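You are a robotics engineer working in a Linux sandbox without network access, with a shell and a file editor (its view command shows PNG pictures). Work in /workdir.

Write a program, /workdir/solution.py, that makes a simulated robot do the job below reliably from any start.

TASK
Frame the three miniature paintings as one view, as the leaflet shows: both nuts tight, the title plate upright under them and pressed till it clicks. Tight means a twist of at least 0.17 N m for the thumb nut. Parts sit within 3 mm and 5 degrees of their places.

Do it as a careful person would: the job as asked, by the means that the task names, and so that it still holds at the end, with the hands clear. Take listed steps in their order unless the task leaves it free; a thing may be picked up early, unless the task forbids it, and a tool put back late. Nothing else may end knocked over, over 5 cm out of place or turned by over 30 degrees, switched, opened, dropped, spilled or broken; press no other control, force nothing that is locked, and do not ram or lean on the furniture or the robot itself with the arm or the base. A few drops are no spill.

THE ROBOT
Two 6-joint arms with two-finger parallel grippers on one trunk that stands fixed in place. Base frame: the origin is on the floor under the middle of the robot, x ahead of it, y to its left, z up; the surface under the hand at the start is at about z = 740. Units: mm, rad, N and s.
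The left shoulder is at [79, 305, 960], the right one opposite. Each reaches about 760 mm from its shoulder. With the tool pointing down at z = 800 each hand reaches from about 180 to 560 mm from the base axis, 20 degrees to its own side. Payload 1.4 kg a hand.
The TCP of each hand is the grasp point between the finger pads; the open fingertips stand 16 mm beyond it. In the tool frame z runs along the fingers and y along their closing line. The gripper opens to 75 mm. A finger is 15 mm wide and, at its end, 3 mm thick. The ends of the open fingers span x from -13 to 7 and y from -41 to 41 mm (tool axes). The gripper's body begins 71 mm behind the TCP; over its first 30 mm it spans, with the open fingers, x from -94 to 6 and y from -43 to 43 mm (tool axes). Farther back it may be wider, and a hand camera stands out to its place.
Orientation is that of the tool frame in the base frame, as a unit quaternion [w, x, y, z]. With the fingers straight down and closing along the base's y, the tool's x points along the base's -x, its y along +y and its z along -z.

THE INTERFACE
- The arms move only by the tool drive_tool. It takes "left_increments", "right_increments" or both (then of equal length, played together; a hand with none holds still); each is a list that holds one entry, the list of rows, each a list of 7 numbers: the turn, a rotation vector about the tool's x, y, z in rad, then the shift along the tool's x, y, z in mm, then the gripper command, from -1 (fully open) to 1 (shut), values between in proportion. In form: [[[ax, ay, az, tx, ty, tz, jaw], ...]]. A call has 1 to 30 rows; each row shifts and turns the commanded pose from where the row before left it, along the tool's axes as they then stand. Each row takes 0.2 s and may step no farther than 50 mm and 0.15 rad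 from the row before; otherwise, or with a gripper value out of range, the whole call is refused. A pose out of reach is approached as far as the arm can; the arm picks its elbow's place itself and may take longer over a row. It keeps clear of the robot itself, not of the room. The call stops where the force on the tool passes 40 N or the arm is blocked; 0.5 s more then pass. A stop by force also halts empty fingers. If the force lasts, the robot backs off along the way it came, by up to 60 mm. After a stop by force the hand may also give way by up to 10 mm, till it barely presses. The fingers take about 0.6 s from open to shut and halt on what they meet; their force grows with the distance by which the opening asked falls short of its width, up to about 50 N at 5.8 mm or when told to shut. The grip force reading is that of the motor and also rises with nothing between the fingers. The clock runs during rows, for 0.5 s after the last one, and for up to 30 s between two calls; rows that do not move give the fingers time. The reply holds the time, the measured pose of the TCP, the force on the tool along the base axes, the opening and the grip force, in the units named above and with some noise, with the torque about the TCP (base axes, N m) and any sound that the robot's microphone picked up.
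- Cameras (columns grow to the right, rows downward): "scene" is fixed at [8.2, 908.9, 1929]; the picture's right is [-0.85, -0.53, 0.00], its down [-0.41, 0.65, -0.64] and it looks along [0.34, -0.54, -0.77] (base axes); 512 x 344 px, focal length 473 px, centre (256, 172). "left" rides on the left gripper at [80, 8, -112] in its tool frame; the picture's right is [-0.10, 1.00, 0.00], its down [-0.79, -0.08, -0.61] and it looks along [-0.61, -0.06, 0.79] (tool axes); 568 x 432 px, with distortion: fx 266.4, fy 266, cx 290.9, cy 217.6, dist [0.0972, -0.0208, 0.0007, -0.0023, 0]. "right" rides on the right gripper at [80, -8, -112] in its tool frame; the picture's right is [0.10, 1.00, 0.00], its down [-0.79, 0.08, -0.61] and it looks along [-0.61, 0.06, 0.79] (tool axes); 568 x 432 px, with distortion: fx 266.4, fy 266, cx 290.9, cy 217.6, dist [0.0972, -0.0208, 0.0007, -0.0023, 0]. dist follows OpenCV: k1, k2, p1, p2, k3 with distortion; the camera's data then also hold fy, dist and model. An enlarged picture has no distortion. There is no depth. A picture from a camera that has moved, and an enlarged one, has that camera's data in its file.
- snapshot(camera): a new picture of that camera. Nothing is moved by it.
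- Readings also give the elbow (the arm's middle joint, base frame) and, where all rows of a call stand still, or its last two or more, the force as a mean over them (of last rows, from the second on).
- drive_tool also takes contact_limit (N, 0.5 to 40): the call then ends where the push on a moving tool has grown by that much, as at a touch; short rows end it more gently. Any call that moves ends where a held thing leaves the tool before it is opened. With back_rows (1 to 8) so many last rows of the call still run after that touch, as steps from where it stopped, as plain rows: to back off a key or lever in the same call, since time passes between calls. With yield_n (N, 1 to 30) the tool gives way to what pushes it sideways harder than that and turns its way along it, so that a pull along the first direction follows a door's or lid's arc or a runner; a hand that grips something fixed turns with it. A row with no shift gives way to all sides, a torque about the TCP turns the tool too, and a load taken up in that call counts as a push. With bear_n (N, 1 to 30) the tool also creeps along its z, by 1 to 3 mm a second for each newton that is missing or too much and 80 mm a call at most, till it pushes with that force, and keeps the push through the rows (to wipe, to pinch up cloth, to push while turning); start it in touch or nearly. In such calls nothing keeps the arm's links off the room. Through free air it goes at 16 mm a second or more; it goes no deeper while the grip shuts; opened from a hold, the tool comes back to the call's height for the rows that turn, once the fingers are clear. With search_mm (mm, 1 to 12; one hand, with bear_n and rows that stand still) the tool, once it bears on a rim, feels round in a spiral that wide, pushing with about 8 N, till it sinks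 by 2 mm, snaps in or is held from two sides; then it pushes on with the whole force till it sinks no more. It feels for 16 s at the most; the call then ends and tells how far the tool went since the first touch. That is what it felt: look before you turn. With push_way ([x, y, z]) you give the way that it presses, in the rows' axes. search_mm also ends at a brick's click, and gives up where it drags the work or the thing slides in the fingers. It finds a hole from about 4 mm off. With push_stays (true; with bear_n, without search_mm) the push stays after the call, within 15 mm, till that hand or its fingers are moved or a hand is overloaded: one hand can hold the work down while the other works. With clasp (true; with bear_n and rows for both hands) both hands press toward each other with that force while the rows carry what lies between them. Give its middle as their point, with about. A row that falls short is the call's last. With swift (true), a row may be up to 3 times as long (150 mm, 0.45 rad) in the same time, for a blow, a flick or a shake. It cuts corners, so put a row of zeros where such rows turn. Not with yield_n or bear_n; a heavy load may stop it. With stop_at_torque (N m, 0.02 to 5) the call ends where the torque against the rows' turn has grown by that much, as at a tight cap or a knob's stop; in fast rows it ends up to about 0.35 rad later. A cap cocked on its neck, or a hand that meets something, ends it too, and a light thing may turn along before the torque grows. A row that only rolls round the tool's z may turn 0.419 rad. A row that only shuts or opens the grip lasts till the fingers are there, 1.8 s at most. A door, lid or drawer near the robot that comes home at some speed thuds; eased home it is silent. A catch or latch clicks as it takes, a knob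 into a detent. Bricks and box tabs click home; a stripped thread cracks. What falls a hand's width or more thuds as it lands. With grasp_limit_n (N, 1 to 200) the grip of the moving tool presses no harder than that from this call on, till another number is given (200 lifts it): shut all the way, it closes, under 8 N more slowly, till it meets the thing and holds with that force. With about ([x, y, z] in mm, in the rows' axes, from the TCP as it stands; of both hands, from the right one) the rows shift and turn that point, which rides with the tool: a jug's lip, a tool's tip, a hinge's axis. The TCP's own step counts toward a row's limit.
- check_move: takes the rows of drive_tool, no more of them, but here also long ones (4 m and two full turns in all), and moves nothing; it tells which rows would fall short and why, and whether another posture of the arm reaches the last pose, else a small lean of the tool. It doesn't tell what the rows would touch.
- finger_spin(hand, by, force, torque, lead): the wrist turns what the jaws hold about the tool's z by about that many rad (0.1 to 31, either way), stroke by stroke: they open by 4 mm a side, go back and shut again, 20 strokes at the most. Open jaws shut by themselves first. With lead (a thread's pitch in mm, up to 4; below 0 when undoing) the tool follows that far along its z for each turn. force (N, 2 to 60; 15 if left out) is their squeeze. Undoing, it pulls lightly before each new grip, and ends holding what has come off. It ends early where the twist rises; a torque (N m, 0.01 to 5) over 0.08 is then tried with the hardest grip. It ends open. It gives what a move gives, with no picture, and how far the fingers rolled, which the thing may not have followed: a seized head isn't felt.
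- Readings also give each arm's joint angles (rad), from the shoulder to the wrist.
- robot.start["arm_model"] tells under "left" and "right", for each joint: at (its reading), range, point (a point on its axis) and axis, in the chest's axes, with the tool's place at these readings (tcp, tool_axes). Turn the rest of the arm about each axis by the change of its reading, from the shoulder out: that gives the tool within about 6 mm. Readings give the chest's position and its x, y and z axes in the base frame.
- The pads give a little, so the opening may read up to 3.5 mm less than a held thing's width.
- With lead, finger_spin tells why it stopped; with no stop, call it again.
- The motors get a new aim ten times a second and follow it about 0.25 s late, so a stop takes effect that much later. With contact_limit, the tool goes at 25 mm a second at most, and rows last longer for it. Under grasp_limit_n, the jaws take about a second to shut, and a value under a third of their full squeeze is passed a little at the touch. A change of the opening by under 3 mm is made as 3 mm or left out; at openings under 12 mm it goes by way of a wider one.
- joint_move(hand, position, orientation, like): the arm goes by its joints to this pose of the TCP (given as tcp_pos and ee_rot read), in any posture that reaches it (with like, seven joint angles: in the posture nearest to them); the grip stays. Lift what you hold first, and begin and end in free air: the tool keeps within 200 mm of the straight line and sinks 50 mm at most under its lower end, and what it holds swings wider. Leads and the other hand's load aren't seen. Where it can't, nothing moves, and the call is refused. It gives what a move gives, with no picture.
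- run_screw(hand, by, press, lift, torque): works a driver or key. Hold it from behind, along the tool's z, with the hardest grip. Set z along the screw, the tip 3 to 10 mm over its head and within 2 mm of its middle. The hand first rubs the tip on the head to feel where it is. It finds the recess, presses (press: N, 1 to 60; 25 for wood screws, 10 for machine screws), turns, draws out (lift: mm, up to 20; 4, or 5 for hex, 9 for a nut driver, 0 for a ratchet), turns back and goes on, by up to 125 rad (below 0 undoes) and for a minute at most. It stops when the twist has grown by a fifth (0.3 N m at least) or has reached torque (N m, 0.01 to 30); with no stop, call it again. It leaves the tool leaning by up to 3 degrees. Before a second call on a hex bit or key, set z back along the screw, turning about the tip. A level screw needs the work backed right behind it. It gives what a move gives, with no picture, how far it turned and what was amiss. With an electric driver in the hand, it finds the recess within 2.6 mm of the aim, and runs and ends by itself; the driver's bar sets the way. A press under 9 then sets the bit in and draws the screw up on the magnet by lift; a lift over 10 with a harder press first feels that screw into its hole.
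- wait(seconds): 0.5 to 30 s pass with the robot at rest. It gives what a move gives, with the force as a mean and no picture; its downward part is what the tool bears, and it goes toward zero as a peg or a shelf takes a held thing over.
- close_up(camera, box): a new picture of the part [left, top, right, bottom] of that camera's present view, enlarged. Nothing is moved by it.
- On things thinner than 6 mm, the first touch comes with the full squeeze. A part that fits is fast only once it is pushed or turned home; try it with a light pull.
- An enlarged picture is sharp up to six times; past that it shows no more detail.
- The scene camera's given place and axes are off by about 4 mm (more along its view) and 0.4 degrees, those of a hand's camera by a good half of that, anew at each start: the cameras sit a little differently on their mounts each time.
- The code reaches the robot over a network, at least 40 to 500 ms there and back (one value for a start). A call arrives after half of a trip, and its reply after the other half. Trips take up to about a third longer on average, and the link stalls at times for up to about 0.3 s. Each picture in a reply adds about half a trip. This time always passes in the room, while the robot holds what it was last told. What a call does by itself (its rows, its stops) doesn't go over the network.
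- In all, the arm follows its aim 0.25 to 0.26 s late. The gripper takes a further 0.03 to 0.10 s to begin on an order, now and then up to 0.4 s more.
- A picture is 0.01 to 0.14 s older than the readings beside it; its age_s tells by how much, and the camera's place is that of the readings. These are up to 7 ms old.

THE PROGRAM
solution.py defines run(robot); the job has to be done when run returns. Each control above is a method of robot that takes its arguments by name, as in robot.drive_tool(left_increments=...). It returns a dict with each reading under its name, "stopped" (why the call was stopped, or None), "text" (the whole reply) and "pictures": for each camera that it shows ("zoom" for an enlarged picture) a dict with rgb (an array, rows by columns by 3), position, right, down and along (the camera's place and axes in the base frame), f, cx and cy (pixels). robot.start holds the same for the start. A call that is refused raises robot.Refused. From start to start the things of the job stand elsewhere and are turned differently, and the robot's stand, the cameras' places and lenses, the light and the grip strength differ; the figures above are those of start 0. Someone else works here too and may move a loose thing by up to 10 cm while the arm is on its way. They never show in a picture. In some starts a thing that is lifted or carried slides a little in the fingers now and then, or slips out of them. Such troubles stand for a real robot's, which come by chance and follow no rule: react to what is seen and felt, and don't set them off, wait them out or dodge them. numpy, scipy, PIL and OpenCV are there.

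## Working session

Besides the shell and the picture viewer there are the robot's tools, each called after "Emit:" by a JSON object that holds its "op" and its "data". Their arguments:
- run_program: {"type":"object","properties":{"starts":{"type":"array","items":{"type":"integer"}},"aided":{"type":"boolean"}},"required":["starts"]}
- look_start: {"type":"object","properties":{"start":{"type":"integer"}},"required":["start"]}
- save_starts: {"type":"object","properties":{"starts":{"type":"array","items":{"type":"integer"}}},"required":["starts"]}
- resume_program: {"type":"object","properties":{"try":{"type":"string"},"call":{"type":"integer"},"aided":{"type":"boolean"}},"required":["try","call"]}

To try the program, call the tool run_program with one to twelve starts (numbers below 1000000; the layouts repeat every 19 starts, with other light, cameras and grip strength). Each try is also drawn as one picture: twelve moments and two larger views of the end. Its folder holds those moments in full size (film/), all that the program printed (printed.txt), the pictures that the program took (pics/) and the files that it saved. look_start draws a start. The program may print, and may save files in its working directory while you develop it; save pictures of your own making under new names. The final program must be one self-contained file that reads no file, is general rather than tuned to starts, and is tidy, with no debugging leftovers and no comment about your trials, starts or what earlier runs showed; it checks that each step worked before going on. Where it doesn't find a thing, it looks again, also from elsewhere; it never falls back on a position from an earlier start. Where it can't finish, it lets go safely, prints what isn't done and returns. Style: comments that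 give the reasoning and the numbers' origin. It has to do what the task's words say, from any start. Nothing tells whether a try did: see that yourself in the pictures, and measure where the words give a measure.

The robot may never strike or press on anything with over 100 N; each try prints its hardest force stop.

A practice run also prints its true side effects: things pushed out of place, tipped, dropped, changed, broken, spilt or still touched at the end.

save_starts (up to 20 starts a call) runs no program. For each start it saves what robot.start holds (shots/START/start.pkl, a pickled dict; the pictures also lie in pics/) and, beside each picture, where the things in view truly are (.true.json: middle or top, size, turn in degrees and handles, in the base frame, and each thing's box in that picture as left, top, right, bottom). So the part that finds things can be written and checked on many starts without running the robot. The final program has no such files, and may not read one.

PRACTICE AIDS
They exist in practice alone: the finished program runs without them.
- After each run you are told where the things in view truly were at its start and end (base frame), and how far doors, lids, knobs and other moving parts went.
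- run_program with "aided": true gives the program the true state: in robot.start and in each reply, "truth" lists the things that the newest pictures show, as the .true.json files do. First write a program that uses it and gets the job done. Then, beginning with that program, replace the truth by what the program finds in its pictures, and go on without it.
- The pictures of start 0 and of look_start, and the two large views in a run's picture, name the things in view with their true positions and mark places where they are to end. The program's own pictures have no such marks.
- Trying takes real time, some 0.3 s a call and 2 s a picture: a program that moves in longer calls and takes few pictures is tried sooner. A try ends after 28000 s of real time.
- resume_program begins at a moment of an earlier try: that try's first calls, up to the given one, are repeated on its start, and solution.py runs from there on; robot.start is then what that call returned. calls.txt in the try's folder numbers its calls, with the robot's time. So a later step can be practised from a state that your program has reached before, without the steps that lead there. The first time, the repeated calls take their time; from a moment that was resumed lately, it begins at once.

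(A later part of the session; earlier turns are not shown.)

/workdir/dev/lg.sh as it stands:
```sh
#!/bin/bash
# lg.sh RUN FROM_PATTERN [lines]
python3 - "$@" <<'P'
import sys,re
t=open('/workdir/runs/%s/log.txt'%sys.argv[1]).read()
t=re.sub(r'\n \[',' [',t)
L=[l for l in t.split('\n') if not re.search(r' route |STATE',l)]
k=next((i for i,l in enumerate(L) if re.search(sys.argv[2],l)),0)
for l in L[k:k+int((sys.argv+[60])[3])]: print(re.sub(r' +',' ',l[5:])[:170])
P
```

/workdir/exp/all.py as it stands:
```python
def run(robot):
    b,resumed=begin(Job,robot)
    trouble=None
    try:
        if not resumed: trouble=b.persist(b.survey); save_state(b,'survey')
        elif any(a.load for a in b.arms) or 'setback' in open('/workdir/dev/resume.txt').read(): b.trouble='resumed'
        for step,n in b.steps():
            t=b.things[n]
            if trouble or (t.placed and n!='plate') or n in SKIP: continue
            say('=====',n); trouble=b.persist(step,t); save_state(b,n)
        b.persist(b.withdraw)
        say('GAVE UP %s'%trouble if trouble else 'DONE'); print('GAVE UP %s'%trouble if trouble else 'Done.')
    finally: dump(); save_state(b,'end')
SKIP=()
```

```bash
cd /workdir; dev/lg.sh 031_start49 '===== plain rail' 150 | grep -v "labels\|board\|arrive" | head -75; for s in 39 41 43 47 49 56; do echo $s; grep -h "felt\|gauge\|title\|press" runs/031_start$s/log.txt | awk '{printf "%s %s %s | ", $3,$4,$5}' | cut -c1-700; echo; done
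```

```text
#120 ===== plain rail
#120 PLAN plain rail ('left', True, '4.0', '[-91.4 -1.1 21.1 | 168.8 44.4 172.1]', '[0.0 54.0 14.8 | 0.0 0.0 0.0]')
#123 look plain rail 0.69 139 [2.2 0.3 -0.3 | -0.1 0.2 -0.2]
#131 gripped plain rail 21.4 [ 0.51 -1.24 1.39]
#133 held 0.60 85 0 [1.3 0.8 8.2 | 0.7 -2.0 0.1]
#135 held 0.57 81 0 [0.0 0.3 1.8 | 0.9 0.7 -0.1]
#136 to goal [-14.2 -0.6 20.4 | -1.0 4.1 0.4]
#140 held 0.60 87 0 [0.5 -0.9 2.9 | 0.7 0.2 -0.5]
#141 to goal [-13.6 -1.4 17.4 | -2.0 1.7 0.3]
#145 held 0.61 87 0 [0.1 -0.3 2.4 | 0.7 0.5 -0.3]
#146 to goal [-14.0 -0.3 16.4 | -1.6 2.3 0.9]
#150 held 0.61 87 0 [-0.1 -0.0 2.8 | 0.8 0.4 -0.3]
#151 to goal [-14.1 0.3 17.2 | -1.7 2.6 1.0]
#155 level 16.2 [-12.68 -0.47 18.97] [4.5 2.8 5.1]
#156 swayed [-13.05 3.7 18.21] [-1.3 6.5 3.9]
#157 level 9.2 [-12.55 4.21 18.44] [-1.3 6.8 3.7]
#158 swayed [-12.84 4.72 18.08] [-3.5 7.1 3.5]
#159 felt 18.1 0 TRUE [-15. 5. 17.2] yaw -90.0 tilt 3
#161 held 0.59 80 0 [0.3 -0.1 1.9 | 0.0 1.3 -0.5]
#162 to goal [-13.4 6.3 16.1 | -1.4 2.5 0.8]
#166 held 0.57 81 0 [0.4 -0.1 2.5 | -0.0 1.1 -0.4]
#167 to goal [-13.2 3.9 18.1 | -1.0 2.0 1.2]
#171 held 0.54 77 0 [0.2 -2.7 6.4 | -0.4 -0.4 -1.4]
#172 to goal [-13.1 1.1 22.4 | -1.3 0.6 0.3]
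#176 held 0.60 84 0 [0.2 0.1 3.2 | 0.1 0.4 -0.4]
#177 to goal [-13.5 3.9 17.1 | -0.9 2.4 1.5]
#183 level 16.2 [-12.33 1.77 18.72] [2. 3.7 3.8]
#184 swayed [-11.57 3.67 19.48] [-1.3 7. 4.5]
#185 level 10.5 [-11.47 3.86 18.99] [-2.6 5.3 4.2]
#186 swayed [-11.78 4.06 18.95] [-10.5 11.1 4.8]
#187 felt 19.0 1 TRUE [-15. 5. 16.2] yaw -89.0 tilt 4
#189 held 0.59 81 0 [-0.1 0.2 2.3 | 0.0 1.3 -0.3]
#190 to goal [-13.3 5.1 16.4 | -1.1 3.1 1.2]
#194 held 0.55 78 0 [0.1 0.4 2.9 | 0.0 1.0 -0.2]
#195 to goal [-13.2 4.9 16.0 | -0.8 2.2 1.5]
#199 held 0.58 80 0 [0.1 0.5 2.9 | 0.1 1.0 -0.1]
#200 to goal [-13.1 4.4 17.0 | -0.6 2.1 1.2]
#204 held 0.54 81 1 [0.0 -5.7 7.0 | -0.8 -0.6 -2.5]
#205 to goal [-12.9 -2.4 21.9 | -1.8 0.5 -1.2]
#211 level 16.2 [-12.93 -2.84 19.71] [-2.7 6.8 5. ]
#212 swayed [-12.3 -0.52 20.14] [-4.7 7.7 6.2]
#213 level 11.1 [-12.52 0.39 20.33] [-5.4 8.5 5.7]
#214 swayed [-12.28 0.23 18.92] [-5.3 8.8 5. ]
#215 felt 18.9 2 TRUE [-15. 3. 15.2] yaw -88.0 tilt 5
#217 held 0.58 83 0 [-0.1 -0.4 4.2 | -0.1 0.1 -0.7]
#218 to goal [-13.7 5.2 15.6 | -0.3 2.8 2.4]
#222 held 0.59 81 0 [-0.4 0.0 3.2 | -0.1 0.6 -0.4]
#223 to goal [-13.8 6.8 14.6 | -0.5 3.0 1.7]
#227 held 0.59 83 0 [-0.5 0.3 2.7 | -0.1 0.9 -0.3]
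#228 to goal [-13.9 6.0 15.1 | -0.4 2.9 1.7]
#232 held 0.60 83 0 [-0.5 0.3 2.7 | -0.1 0.9 -0.3]
#233 to goal [-13.7 3.6 16.8 | -0.7 2.1 1.1]
#239 level 16.2 [-13.01 0.57 19.64] [1.4 4.6 4. ]
#240 swayed [-13.76 3.15 19.09] [-2.7 6.9 4.1]
#241 level 10.1 [-13.46 3.58 18.77] [-4.5 8.1 4.1]
#242 swayed [-13.63 3.92 19.12] [-3.6 7. 4.1]
#243 felt 19.1 3 TRUE [-15. 4. 17.2] yaw -90.0 tilt 4
#244 SETBACK the plain rail would not go on 
#253 PLAN plain rail ('right', True, '0.1', '[69.0 -0.0 20.0 | 180.0 0.0 -0.0]', '[0.0 54.0 14.8 | 0.0 0.0 0.0]')
#256 look plain rail 0.62 106 [-4.5 -1.3 0.3 | -0.2 -0.2 -0.4]
#259 gripped plain rail 21.6 [0.02 0.02 1.01]
#261 held 0.58 70 0 [1.3 0.4 2.8 | -0.2 2.6 -0.2]
#263 held 0.64 85 0 [1.9 -0.4 -9.2 | -0.2 -2.0 0.3]
#264 to goal [-2.5 -5.8 24.8 | 0.3 -4.7 0.5]
#267 held 0.53 71 0 [1.8 0.2 -7.9 | -0.0 -2.0 0.1]
#268 to goal [-0.1 -0.1 27.3 | 0.1 0.2 -0.4]
#269 level 16.2 [ 0.6 0.56 16.83] [ 0.8 1.5 -0.4]
39
felt 1.8 0 | felt -1.6 1 | felt -1.6 0 | felt -2.9 0 | felt -2.4 0 | felt 1.1 0 | felt 7.3 0 | felt -1.0 1 | felt 0.2 0 | felt 3.5 0 | felt -3.1 1 | felt 3.5 0 | felt 3.6 1 | felt 3.6 2 | felt 4.0 3 | felt -3.0 4 | title 0.83 0.38 | gauge -4.0 below | felt 0.3 0 | title 0.49 0.36 | press 5 [-0.04 | press 10 [-0.3 | press 14 [-0.02 | press 18 [-1.1 | press 22 [-0.85 | 

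41
felt -1.8 0 | felt -1.3 0 | felt -2.8 0 | felt -3.4 0 | felt -1.8 0 | felt -3.0 0 | felt -2.0 0 | felt 6.8 0 | felt 6.8 1 | felt 7.0 2 | felt -0.5 3 | felt -3.1 0 | title 0.83 0.25 | gauge -2.0 below | felt 0.0 0 | title 0.36 0.32 | press 5 [ | press 10 [-0.98 | press 14 [-0.67 | press 18 [-1.06 | press 22 [-0.39 | 

43
felt -1.1 0 | felt -0.2 0 | felt -2.0 0 | felt -3.5 0 | felt -0.8 0 | felt -2.9 0 | felt -0.6 0 | felt 7.4 0 | felt 6.3 1 | felt 6.9 2 | felt 6.1 3 | felt 6.3 4 | felt -0.7 5 | felt 4.3 0 | felt 4.5 1 | felt 4.7 2 | felt 4.4 3 | felt -2.2 4 | title 0.80 0.43 | title 0.82 0.33 | title 0.75 0.41 | gauge -0.0 below | felt 1.9 0 | title 0.37 0.41 | press 5 [-0.1 | press 10 [-1.64 | press 14 [-0.81 | press 18 [-0.28 | press 22 [-0.23 | 

47
felt -2.4 0 | felt -2.1 0 | felt 0.6 0 | felt -1.5 0 | felt -1.2 0 | felt -0.6 0 | felt -1.5 0 | felt -1.0 0 | felt 7.1 0 | felt 7.4 1 | felt 6.9 2 | felt 7.2 3 | felt 2.9 4 | felt 6.9 5 | felt 7.0 6 | felt 2.9 7 | felt 7.4 8 | felt 3.1 9 | felt 6.7 10 | felt 7.3 11 | felt -3.1 0 | title 0.79 0.45 | gauge -0.6 below | felt 1.1 0 | title 0.37 0.26 | press 5 [-0.98 | press 10 [-0.14 | press 14 [-0.15 | press 18 [ | press 22 [-1.57 | 

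49
felt -2.7 0 | felt 1.2 0 | felt -2.7 0 | felt 18.1 0 | felt 19.0 1 | felt 18.9 2 | felt 19.1 3 | felt -4.5 0 | felt -0.9 0 | felt -2.9 0 | felt -0.8 0 | felt 3.5 0 | felt -3.6 1 | felt -1.7 0 | title 0.81 0.44 | gauge -2.2 below | felt -0.2 0 | title 0.51 0.20 | press 5 [-0.53 | press 10 [-0.61 | press 14 [-1.08 | press 18 [-1.15 | press 22 [-1.59 | press 26 [ | 

56
felt -2.1 0 | felt -1.5 0 | felt -1.7 0 | felt -1.4 0 | felt -1.1 0 | felt -2.2 0 | felt -1.0 0 | felt 6.6 0 | felt 6.0 1 | felt 5.7 2 | felt 6.1 3 | felt 5.6 4 | felt -1.4 5 | felt 4.3 0 | felt -2.4 1 | title 0.84 0.36 | title 0.83 0.29 | gauge 0.3 below | felt -0.2 0 | title 0.34 0.26 | press 5 [ | press 10 [-0.9 | press 14 [-1.41 | press 18 [-1.44 | 
```

```bash
cd /workdir; ls; wc -l src/*.py dev/hooks.py exp/all.py; cp -r src bak/src_031; ps aux | grep -i mem | head; nproc; free -g
```

```text
bak
build.py
dev
exp
mem.log
mont.py
pics
py
runs
shots
solution.py
src
start0
v
    95 src/a_math.py
    68 src/b_kin.py
   296 src/c_vision.py
    77 src/d_shapes.py
   252 src/e_arm.py
    88 src/f_table.py
   156 src/g_things.py
   297 src/h_plan.py
   214 src/i_bench.py
   532 src/j_job.py
    12 src/k_run.py
    98 dev/hooks.py
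    14 exp/all.py
  2199 total
USER       PID %CPU %MEM    VSZ   RSS TTY      STAT START   TIME COMMAND
agent     8931  0.0  0.0   4320  2764 ?        S    22:00   0:00 grep -i mem
2
               total        used        free      shared  buff/cache   available
Mem:               3           0           3           0           0           3
Swap:              0           0           0
```

```bash
cd /workdir; cat src/a_math.py src/b_kin.py src/c_vision.py
```

```text
import itertools
import re
from collections import namedtuple

import cv2
import numpy as np
from scipy.spatial import ConvexHull
from scipy.spatial.transform import Rotation

# Units are mm, rad, N and s. Poses are 4x4 matrices; most helpers take stacks of them too.

DEG = np.pi / 180
GOLDEN_ANGLE = 137.5 * DEG  # its multiples never bunch up
UP = np.array([0.0, 0.0, 1.0])
DOWN = np.diag([-1.0, 1.0, -1.0, 1.0])  # the tool pointing down and closing along y


def shift(x=0.0, y=0.0, z=0.0):
    x, y, z = np.broadcast_arrays(x, y, z)
    T = np.tile(np.eye(4), x.shape + (1, 1))
    T[..., 0, 3], T[..., 1, 3], T[..., 2, 3] = x, y, z
    return T


def turn(axis, angle):
    """Rotation about axis 0 (x), 1 (y) or 2 (z)."""
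    angle = np.asarray(angle, float)
    T = np.tile(np.eye(4), angle.shape + (1, 1))
    i, j = (axis + 1) % 3, (axis + 2) % 3
    T[..., i, i] = T[..., j, j] = np.cos(angle)
    T[..., j, i] = np.sin(angle)
    T[..., i, j] = -np.sin(angle)
    return T


def inv(T):
    out = np.array(T, float)
    out[..., :3, :3] = np.swapaxes(T[..., :3, :3], -1, -2)
    out[..., :3, 3] = -np.einsum('...ji,...j->...i', T[..., :3, :3], T[..., :3, 3])
    return out


def apply(T, points):
    """Points (n, 3) moved by a pose, or by each of a stack of poses; or one point (3,)."""
    points = np.asarray(points, float)
    if points.ndim == 1:
        return T[..., :3, :3] @ points + T[..., :3, 3]
    return points @ np.swapaxes(T[..., :3, :3], -1, -2) + T[..., None, :3, 3]


def twist(d):
    """The pose of six numbers: a shift and a rotation vector."""
    d = np.asarray(d, float)
    T = shift(d[..., 0], d[..., 1], d[..., 2])
    T[..., :3, :3] = Rotation.from_rotvec(d[..., 3:]).as_matrix()
    return T


def untwist(T):
    return np.concatenate([T[..., :3, 3], Rotation.from_matrix(T[..., :3, :3]).as_rotvec()], -1)


def length(v):
    return np.linalg.norm(v, axis=-1)


def unit(v):
    return v / (length(v)[..., None] + 1e-12)


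def wrap(angle):
    return (angle + np.pi) % (2 * np.pi) - np.pi


def heading(T):
    return np.arctan2(T[..., 1, 0], T[..., 0, 0])


def tilt(T):
    return np.arccos(np.clip(T[..., 2, 2], -1, 1))


def levelled(T):
    """A pose that is nearly flat on the table, laid quite flat on it."""
    return shift(T[0, 3], T[1, 3]) @ turn(2, heading(T)) if abs(T[2, 3]) < 4 and tilt(T) < 0.06 else T


def slid(T, eye, point, rise):
    """T moved along the line of sight from an eye through a point, till it is higher by so much."""
    return shift(*(point - eye) * rise / (point - eye)[2]) @ T


def grid(*axes):
    """All combinations of the axes' values, as one flat array for each axis."""
    return [a.ravel() for a in np.meshgrid(*axes, indexing='ij')]
# ---------------------------------------------------------------------------------------------
# The arm's geometry. Link lengths and joint ranges are those of robot.start['arm_model'].
# Joints: base turn, shoulder, elbow, wrist pitch, wrist swing, roll.

UPPER_ARM = 264.0
FOREARM, FOREARM_BEND = np.hypot(245.0, 60.0), np.arctan2(60.0, 245.0)
STRETCH = UPPER_ARM + FOREARM
JOINT_AXES = (2, 1, 1, 1, 0, 2)
JOINT_LOW = np.array([-2.5, -1.53, 0.04, -1.53, -1.53, -2.055])
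JOINT_HIGH = np.array([2.5, 2.05, 3.05, 1.53, 1.53, 2.055])
LINKS = [np.eye(4), shift(20), shift(z=UPPER_ARM) @ turn(1, -np.pi / 2),
         shift(245, 0, 60) @ turn(1, -np.pi / 2), shift(z=-74), np.eye(4)]
FLANGE = shift(-44, 0, -166.3) @ DOWN
STIFFNESS = np.array([80, 80, 80, 10, 10, 10])  # N m to the rad, from how far the joints trail under load
# Rough link masses (joint, centre, kg) of such an arm; they only give the sag its pattern.
MASSES = [(1, (0, 0, 132), 1.47), (2, (122, 0, 55), 0.98), (3, (0, 0, -55), 0.47),
          (4, (0, 0, -30), 0.4), (5, (-10, 0, -80), 0.8)]


def joint_frames(q):
    frames, T = [], np.eye(4)
    for j in range(6):
        T = T @ LINKS[j] @ turn(JOINT_AXES[j], q[..., j])
        frames.append(T)
    return frames


def forward(q):
    """The tool's pose from the foot of the arm."""
    return joint_frames(q)[-1] @ FLANGE


def inverse(T):
    """Joint angles for tool poses from the foot of the arm, and the stretch left (mm)."""
    R = T[..., :3, :3]
    wrist = T[..., :3, 3] - 44 * R[..., 0] - 166.3 * R[..., 2]
    base = np.arctan2(wrist[..., 1], wrist[..., 0])
    local = turn(2, -base) @ T
    swing = np.arcsin(np.clip(local[..., 1, 2], -1, 1))
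    pitch = np.arctan2(local[..., 0, 2], -local[..., 2, 2])
    roll = heading(turn(0, -swing) @ turn(1, pitch) @ local @ DOWN)
    out = length(wrist[..., :2]) - 20 - 74 * np.sin(pitch)
    up = wrist[..., 2] + 74 * np.cos(pitch)
    far = np.hypot(out, up)
    d = np.clip(far, 20, STRETCH - 1e-6)
    rise = np.arccos((UPPER_ARM ** 2 + d * d - FOREARM ** 2) / (2 * UPPER_ARM * d))
    bend = np.arccos((UPPER_ARM ** 2 + FOREARM ** 2 - d * d) / (2 * UPPER_ARM * FOREARM))
    shoulder = np.pi / 2 - np.arctan2(up, out) - rise
    elbow = np.pi - bend + FOREARM_BEND
    q = np.stack([base, shoulder, elbow, np.pi - pitch - shoulder - elbow, swing, roll], -1)
    return q, STRETCH - far


def force_torques(q, point, force):
    """The joint torques (N m) with which a point of the tool exerts a force."""
    place = apply(forward(q), point)
    return np.array([np.cross(T[:3, axis], place - T[:3, 3]) @ force for T, axis in zip(joint_frames(q), JOINT_AXES)]) / 1000


def weight_torques(q):
    """The torque (N m) that the arm's own weight puts on each joint."""
    frames, torques = joint_frames(q), np.zeros(q.shape)
    for link, centre, mass in MASSES:
        place = apply(frames[link], centre)
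        for j in range(1, link + 1):
            lever, axis = place - frames[j][..., :3, 3], frames[j][..., :3, JOINT_AXES[j]]
            torques[..., j] += 9.81e-3 * mass * (lever[..., 0] * axis[..., 1] - lever[..., 1] * axis[..., 0])
    return torques
# ---------------------------------------------------------------------------------------------
# Seeing. A thing is a union of convex solids. Its pose is found by laying the edges that it
# should show over the picture and sliding them onto the colour steps that are there.

# Typical colours in even light. Only the direction of a step between two of them is used, in
# log-chroma, which a camera's colour cast and exposure leave alone. None: colour not foreseeable.
PAINTS = dict(table=(112, 160, 135), wood=(228, 197, 145), card=(208, 205, 197), rail=(130, 80, 60),
              brass=(160, 130, 35), steel=(170, 175, 185), white=(235, 235, 235), yellow=(245, 210, 60),
              blue=(50, 110, 210), green=(50, 160, 65), sky=None, hole=None, mirror=None, finger=None)
PAINT = {name: i for i, name in enumerate(PAINTS)}
CHROMA = unit(np.array([[1, -1, 0], [0.5, 0.5, -1]])).T


def log_colour(rgb):
    return np.log(np.asarray(rgb, np.float32) + 20)  # the offset keeps the grain of dark pixels small


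def shear(rgb):
    """Log-chroma (u, v). v runs from blue to yellow; u from green to red, sheared so that sun and shade share it."""
    return log_colour(rgb) @ (CHROMA @ [[1, 0], [-0.3, 1]]).astype(np.float32)


TINT = np.array([log_colour(c) @ CHROMA if c else (np.nan, np.nan) for c in PAINTS.values()])
WARM = [PAINT[name] for name in ('wood', 'card', 'rail')]  # these never look as green as the table


class Solid:
    """The convex hull of some points. Each edge is kept with the normals of its two faces."""

    def __init__(self, points, paint):
        points = np.array(points, float)
        hull = ConvexHull(points)
        self.paint = paint
        self.points = points[hull.vertices]
        self.planes = hull.equations[np.unique(hull.equations.round(4) + 0.0, axis=0, return_index=True)[1]]
        self.middle = (points.min(0) + points.max(0)) / 2
        self.radius = length(points - self.middle).max()
        found = []
        for i, (corners, beside) in enumerate(zip(hull.simplices, hull.neighbors)):
            for k in range(3):
                a, b = hull.equations[i, :3], hull.equations[beside[k], :3]
                if beside[k] > i and a @ b < 0.9999:
                    found.append([points[corners[k - 1]], points[corners[k - 2]], a, b])
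        self.edges = np.array(found).reshape(-1, 4, 3)


def box(x, y, size, low, high, paint, bevel=0.0):
    levels = (low, 0), (high - bevel, 0), (high, bevel)
    return Solid([(x + i * (size[0] / 2 - b), y + j * (size[1] / 2 - b), z)
                  for z, b in levels for i in (-1, 1) for j in (-1, 1)], paint)


def peg(x, y, width, low, high, paint, bevel=(0.0, 0.0), sides=16):
    levels = (low, 0), (high - bevel[1], 0), (high, bevel[0])
    grow = 2 / (1 + np.cos(np.pi / sides))  # the polygon's mean radius is then the circle's
    return Solid([(x + grow * (width / 2 - b) * np.cos(a), y + grow * (width / 2 - b) * np.sin(a), z)
                  for z, b in levels for a in np.arange(sides) * 2 * np.pi / sides], paint)


def block(low, high):
    """A box to keep clear of: its pose and half its size."""
    return shift(*np.add(low, high) / 2), np.subtract(high, low) / 2


class Shape:
    def __init__(self, solids, blocks=None):
        self.solids = solids
        self.blocks = blocks or [block(s.points.min(0), s.points.max(0)) for s in solids if np.ptp(s.points[:, 2]) > 2]
        self.edges = np.concatenate([s.edges for s in solids])
        points = np.concatenate([s.points for s in solids])
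        self.low, self.high = points.min(0), points.max(0)
        self.corners = np.array(list(itertools.product(*zip(self.low, self.high))))


def cast(rays, bodies):
    """Distance, paint, normal and body number of what unit rays from the origin hit first.
    Behind all bodies lies the table."""
    n = len(rays)
    distance, paint = np.full(n, 1e6), np.full(n, PAINT['table'])
    normal, body = np.zeros((n, 3)), np.full(n, -1)
    for number, (shape, T) in enumerate(bodies):
        origin, ways = inv(T)[:3, 3], rays @ T[:3, :3]
        for solid in shape.solids:
            to = solid.middle - origin
            i = np.flatnonzero(to @ to - (ways @ to) ** 2 < solid.radius ** 2)
            if not len(i):
                continue
            rate = ways[i] @ solid.planes[:, :3].T + 1e-12
            t = -(solid.planes[:, :3] @ origin + solid.planes[:, 3]) / rate
            entries = np.where(rate < 0, t, -1e9)
            face, entry = entries.argmax(1), entries.max(1)
            hit = (entry < np.where(rate > 0, t, 1e9).min(1)) & (entry > 0) & (entry < distance[i])
            i = i[hit]
            distance[i], paint[i], body[i] = entry[hit], PAINT[solid.paint], number
            normal[i] = solid.planes[face[hit], :3] @ T[:3, :3].T
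    return distance, paint, normal, body


class View:
    """A picture, the pose of its camera, and a mask of what the gripper hides."""

    def __init__(self, picture, arm=None):
        self.picture, self.arm = picture, arm
        rgb = np.asarray(picture['rgb'])
        self.height, self.width = rgb.shape[:2]
        self.f = picture['f']
        self.image = cv2.GaussianBlur(rgb.astype(np.float32), (0, 0), 0.7)
        self.free = np.ones(rgb.shape[:2], np.float32)
        u, _, v = np.linalg.svd(np.array([picture[k] for k in ('right', 'down', 'along')], float).T)
        self.pose = shift(*picture['position'])
        self.pose[:3, :3] = u @ v

    def pixels(self, points):
        """Where points given in the camera's frame lie in the picture."""
        p, z = self.picture, np.maximum(points[..., 2], 1.0)
        x, y = points[..., 0] / z, points[..., 1] / z
        if p.get('dist') is not None:
            k1, k2, p1, p2, k3 = p['dist']
            r = np.minimum(x * x + y * y, 2.5)  # the lens model folds back beyond the picture's corners
            g = 1 + r * (k1 + r * (k2 + r * k3))
            x, y = x * g + 2 * p1 * x * y + p2 * (r + 2 * x * x), y * g + p1 * (r + 2 * y * y) + 2 * p2 * x * y
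        return np.stack([p['cx'] + p['f'] * x, p['cy'] + p.get('fy', p['f']) * y], -1) - 0.5

    def project(self, points):
        return self.pixels(apply(inv(self.pose), points))

    def sample(self, uv, image=None):
        """Values at a table (rows, columns, 2) of pixel places; 0 outside the picture."""
        uv = np.clip(uv, -9, 9999).astype(np.float32)
        return cv2.remap(self.image if image is None else image, uv[..., 0], uv[..., 1], cv2.INTER_LINEAR)

    def shows(self, uv):
        if not uv.size:
            return np.zeros(uv.shape[:-1], bool)
        return self.sample(np.atleast_3d(uv.T).T if uv.ndim < 3 else uv, self.free).reshape(uv.shape[:-1]) > 0.99

    def hide(self, hulls, margin):
        """Masks convex hulls given in the camera's frame, with a margin in pixels."""
        mask = np.zeros(self.free.shape, np.uint8)
        for points in hulls:
            points = (points[:, None] + points).reshape(-1, 3) / 2  # midpoints follow the lens's bend
            uv = np.clip(self.pixels(points[points[:, 2] > 15]), -9000, 9000)
            if len(uv):
                cv2.fillConvexPoly(mask, cv2.convexHull(uv.astype(np.int32)), 1)
        self.free[cv2.distanceTransform(1 - mask, cv2.DIST_L2, 3) <= margin] = 0


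class Outline:
    """Points, some `gap` pixels apart, on the edges that a shape shows among other bodies."""

    def __init__(self, view, shape, T, others, gap):
        bodies = [(s, inv(view.pose) @ M) for s, M in [(shape, T), *others]]
        M = bodies[0][1]
        a, b = apply(M, shape.edges[:, 0]), apply(M, shape.edges[:, 1])
        n1, n2 = shape.edges[:, 2] @ M[:3, :3].T, shape.edges[:, 3] @ M[:3, :3].T
        seen1, seen2 = (a * n1).sum(1) < 0, (a * n2).sum(1) < 0
        keep = (seen1 ^ seen2) | (seen1 & seen2 & ((n1 * n2).sum(1) < 0.5))  # silhouettes and sharp creases
        a, b = a[keep], b[keep]
        nearest = np.maximum(np.minimum(a[:, 2], b[:, 2]), 90)
        counts = np.clip(np.ceil(2 * length(b - a) * view.f / nearest / gap), 1, 600).astype(int)
        edge = np.repeat(np.arange(len(a)), counts)
        step = (b - a)[edge] / counts[edge, None]
        X = a[edge] + step * (np.arange(len(edge)) - (np.cumsum(counts) - counts)[edge] + 0.5)[:, None]
        uv, along = view.pixels(X), view.pixels(X + step / 2) - view.pixels(X - step / 2)
        run = np.cumsum(np.minimum(length(along) / gap * np.where(counts[edge] > 2, 1, 1.5), 1))
        keep = (np.diff(np.floor(run), prepend=0) > 0) & (X[:, 2] > 20)
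        keep[keep] = view.shows(uv[keep])
        X, uv, along, step = X[keep], uv[keep], unit(along[keep]), step[keep]
        across = np.stack([-along[:, 1], along[:, 0]], 1)

        # Two rays, just either side of each point, tell if it is in sight and what meets there.
        ray, far, spread = unit(X), length(X), 1.2 / view.f
        side = unit(np.cross(ray, step))
        side *= spread * np.sign(((view.pixels(X + side) - uv) * across).sum(1))[:, None]
        (da, db), (pa, pb), (na, nb), (ba, bb) = (
            np.split(v, 2) for v in cast(unit(np.concatenate([ray + side, ray - side])), bodies))
        slack = 6 * spread * far + 0.3
        own = ((ba == 0) & (abs(da - far) < slack)) | ((bb == 0) & (abs(db - far) < slack))
        marked = (pa != pb) | ((na * nb).sum(1) < 0.6) | (abs(da - db) > 2 * slack + 2)
        horizon = ((pa == PAINT['sky']) | (pb == PAINT['sky'])) & (ba == bb) & ((na * nb).sum(1) > 0.6)  # not straight
        keep = own & marked & ~horizon & (np.minimum(da, db) > far - slack)
        tint = np.nan_to_num(TINT[pa] - TINT[pb])[keep]
        self.view, self.gap = view, gap
        self.points, self.uv, self.across = apply(inv(M), X[keep]), uv[keep], across[keep]
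        self.tint = unit(tint) * (length(tint) > 0.12)[:, None]
        on_table = (pa == PAINT['table']) | (pb == PAINT['table'])
        self.warm_side = (on_table * (1 * np.isin(pa, WARM) - np.isin(pb, WARM)))[keep]
        self.weight = np.where(pa == pb, 0.4, 1.0)[keep]  # mere shading is the weaker witness
        if keep.any():  # and glare on both sides of an edge is next to none
            sides = view.sample(self.uv[:, None] + self.across[:, None] * np.c_[[-2.5, 2.5]])
            self.weight[(np.median(sides, axis=-1) > 247).all(1)] *= 0.2

    def response(self, a, b, which=slice(None)):
        """How much the step from colours b to colours a (points, tries, 3) is the one foreseen."""
        step = log_colour(a) - log_colour(b)
        light, colour = abs(step.mean(-1)), step @ CHROMA.astype(np.float32)
        tint = self.tint[which, None]
        along = (colour * tint).sum(-1)
        # A step in brightness alone, as at a shadow's edge, counts little where a colour step is due.
        return np.where(tint.any(-1), np.maximum(along + np.minimum(0.35 * light, 0.03 + abs(along)), 0),
                        0.6 * np.hypot(light, length(colour)))

    def steps(self, reach):
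        """Offsets and strengths (0..1) of the five best colour steps across each point."""
        offsets = np.arange(-reach - 1, reach + 2.0)
        line = self.uv[:, None] + offsets[:, None] * self.across[:, None]
        aside = self.across[:, None, ::-1] * [1, -1] * self.gap / 3
        colours = sum(self.view.sample(line + k * aside) for k in (-1, 0, 1)) / 3
        free = self.view.shows(line)
        r = self.response(colours[:, 2:], colours[:, :-2]) * (free[:, 2:] & free[:, :-2])
        before, here, after = r[:, :-2], r[:, 1:-1], r[:, 2:]
        strength = np.where((here >= before) & (here > after), here, 0)
        if self.view.arm.table_green is not None:  # a shadow's edge or a plank's joint has the table on both sides
            warmth = np.clip((shear(colours)[..., 0] - self.view.arm.table_green) / 0.06, 0.1, 1)
            side = self.warm_side[:, None]
            strength *= np.where(side > 0, warmth[:, 4:], np.where(side < 0, warmth[:, :-4], 1))
        strength = np.maximum(strength - 0.7 * np.median(r, axis=1, keepdims=True), 0)  # less the grain
        place = offsets[2:-2] + 0.5 * (before - after) / np.minimum(before - 2 * here + after, -1e-9)
        best = np.argsort(-strength, 1)[:, :5]
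        place, s = np.take_along_axis(place, best, 1), np.take_along_axis(strength, best, 1)
        return place, s * s / (s * s + 0.05 ** 2) * np.sqrt(np.minimum(s / 0.3, 1))

    def jacobian(self, T, pivot):
        """Pixels that each point moves across its edge for a twist of the pivot frame."""
        small = np.array([1e-2] * 3 + [1e-4] * 3)
        moved = inv(self.view.pose) @ pivot @ twist(np.vstack([np.zeros(6), np.diag(small)])) @ inv(pivot) @ T
        uv = self.view.pixels(apply(moved, self.points))
        return ((uv[1:] - uv[0]) * self.across).sum(-1).T / small


class Fit:
    """pose; score, the share of the foreseen edges that are there; support, their number;
    info, the information that they give on a twist of the pivot frame."""

    def __init__(self, pose, score=0.0, support=0.0, info=None, outlines=(), hits=None):
        self.pose, self.score, self.support, self.info = pose, score, support, info
        self.outlines, self.hits = outlines, hits


def refine(views, shape, T, spread, others=(), pivot=None, start=None, reaches=(12, 6, 3), gap=6):
    """The pose near T that fits best. spread: how far it may be off along the pivot's six axes."""
    pivot = T if pivot is None else pivot
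    prior = np.diag(np.asarray(spread, float) ** -2)
    pose = T if start is None else start
    for reach in reaches:
        outlines = [o for o in (Outline(v, shape, pose, others, gap) for v in views) if len(o.uv)]
        if not outlines:
            return Fit(pose)
        so_far = untwist(inv(pivot) @ pose @ inv(T) @ pivot)
        frame = pivot @ twist(so_far)
        J = np.concatenate([o.jacobian(pose, frame) for o in outlines])
        weight = np.concatenate([o.weight for o in outlines])
        place, strength = (np.concatenate(v) for v in zip(*[o.steps(reach + 3) for o in outlines]))
        d = np.zeros(6)
        # Each point is drawn to the steps near it; "near" narrows as the fit settles.
        for near in np.geomspace(reach / 2, max(reach / 6, 0.6), 6):
            off = place - (J @ d)[:, None]
            pull = strength * np.exp(-0.5 * (off / near) ** 2)
            total = pull.sum(1)
            weighted = J.T * (weight * total / (total + 0.08) / (2 * near) ** 2)
            info = weighted @ J
            d += np.linalg.solve(info + prior, weighted @ ((pull * off).sum(1) / (total + 1e-9)) - prior @ (so_far + d))
        pose = frame @ twist(d) @ inv(frame) @ pose
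    hits = (strength * np.exp(-0.5 * (place - (J @ d)[:, None]) ** 2)).max(1)
    return Fit(pose, weight @ hits / weight.sum(), weight @ hits, info, outlines, hits)


def search(view, shape, T, offsets, others=(), pivot=None, keep=3, blur=2.0):
    """The few best, and clearly different, of the poses T moved by twists of the pivot."""
    pivot = T if pivot is None else pivot
    outline = Outline(view, shape, T, others, 10)
    if len(outline.uv) < 5:
        return []
    some = np.linspace(0, len(outline.uv) - 1, min(140, len(outline.uv))).astype(int)
    image = cv2.GaussianBlur(view.image, (0, 0), 0.7 * blur)
    poses = pivot @ twist(offsets) @ inv(pivot) @ T
    across, scores, marks = outline.across[some, None] * blur, [], []
    for batch in np.array_split(poses, len(poses) // 2000 + 1):
        uv = view.pixels(apply(inv(view.pose) @ batch, outline.points[some])).swapaxes(0, 1)
        a, b = uv + across, uv - across
        r = outline.response(view.sample(a, image), view.sample(b, image), some) * (view.shows(a) & view.shows(b))
        scores.append(outline.weight[some] @ (r / (r + 0.1)))
        marks.append(uv[::len(uv) // 8 + 1])
    scores, marks, best = np.concatenate(scores), np.concatenate(marks, 1), []
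    while len(best) < keep and scores.max() > 0:
        k = scores.argmax()
        best.append(poses[k])
        scores[length(marks - marks[:, k:k + 1]).mean(0) < 3 * blur] = 0
    return best


def planar(reach, step, angles=(0.0,)):
    """Twists that cover a square of the xy plane, each with the given turns about z."""
    side = np.arange(-reach, reach + 1e-6, step)
    x, y, angle = grid(side, side, angles)
    return np.stack([x, y, 0 * x, 0 * x, 0 * x, angle], -1)
```

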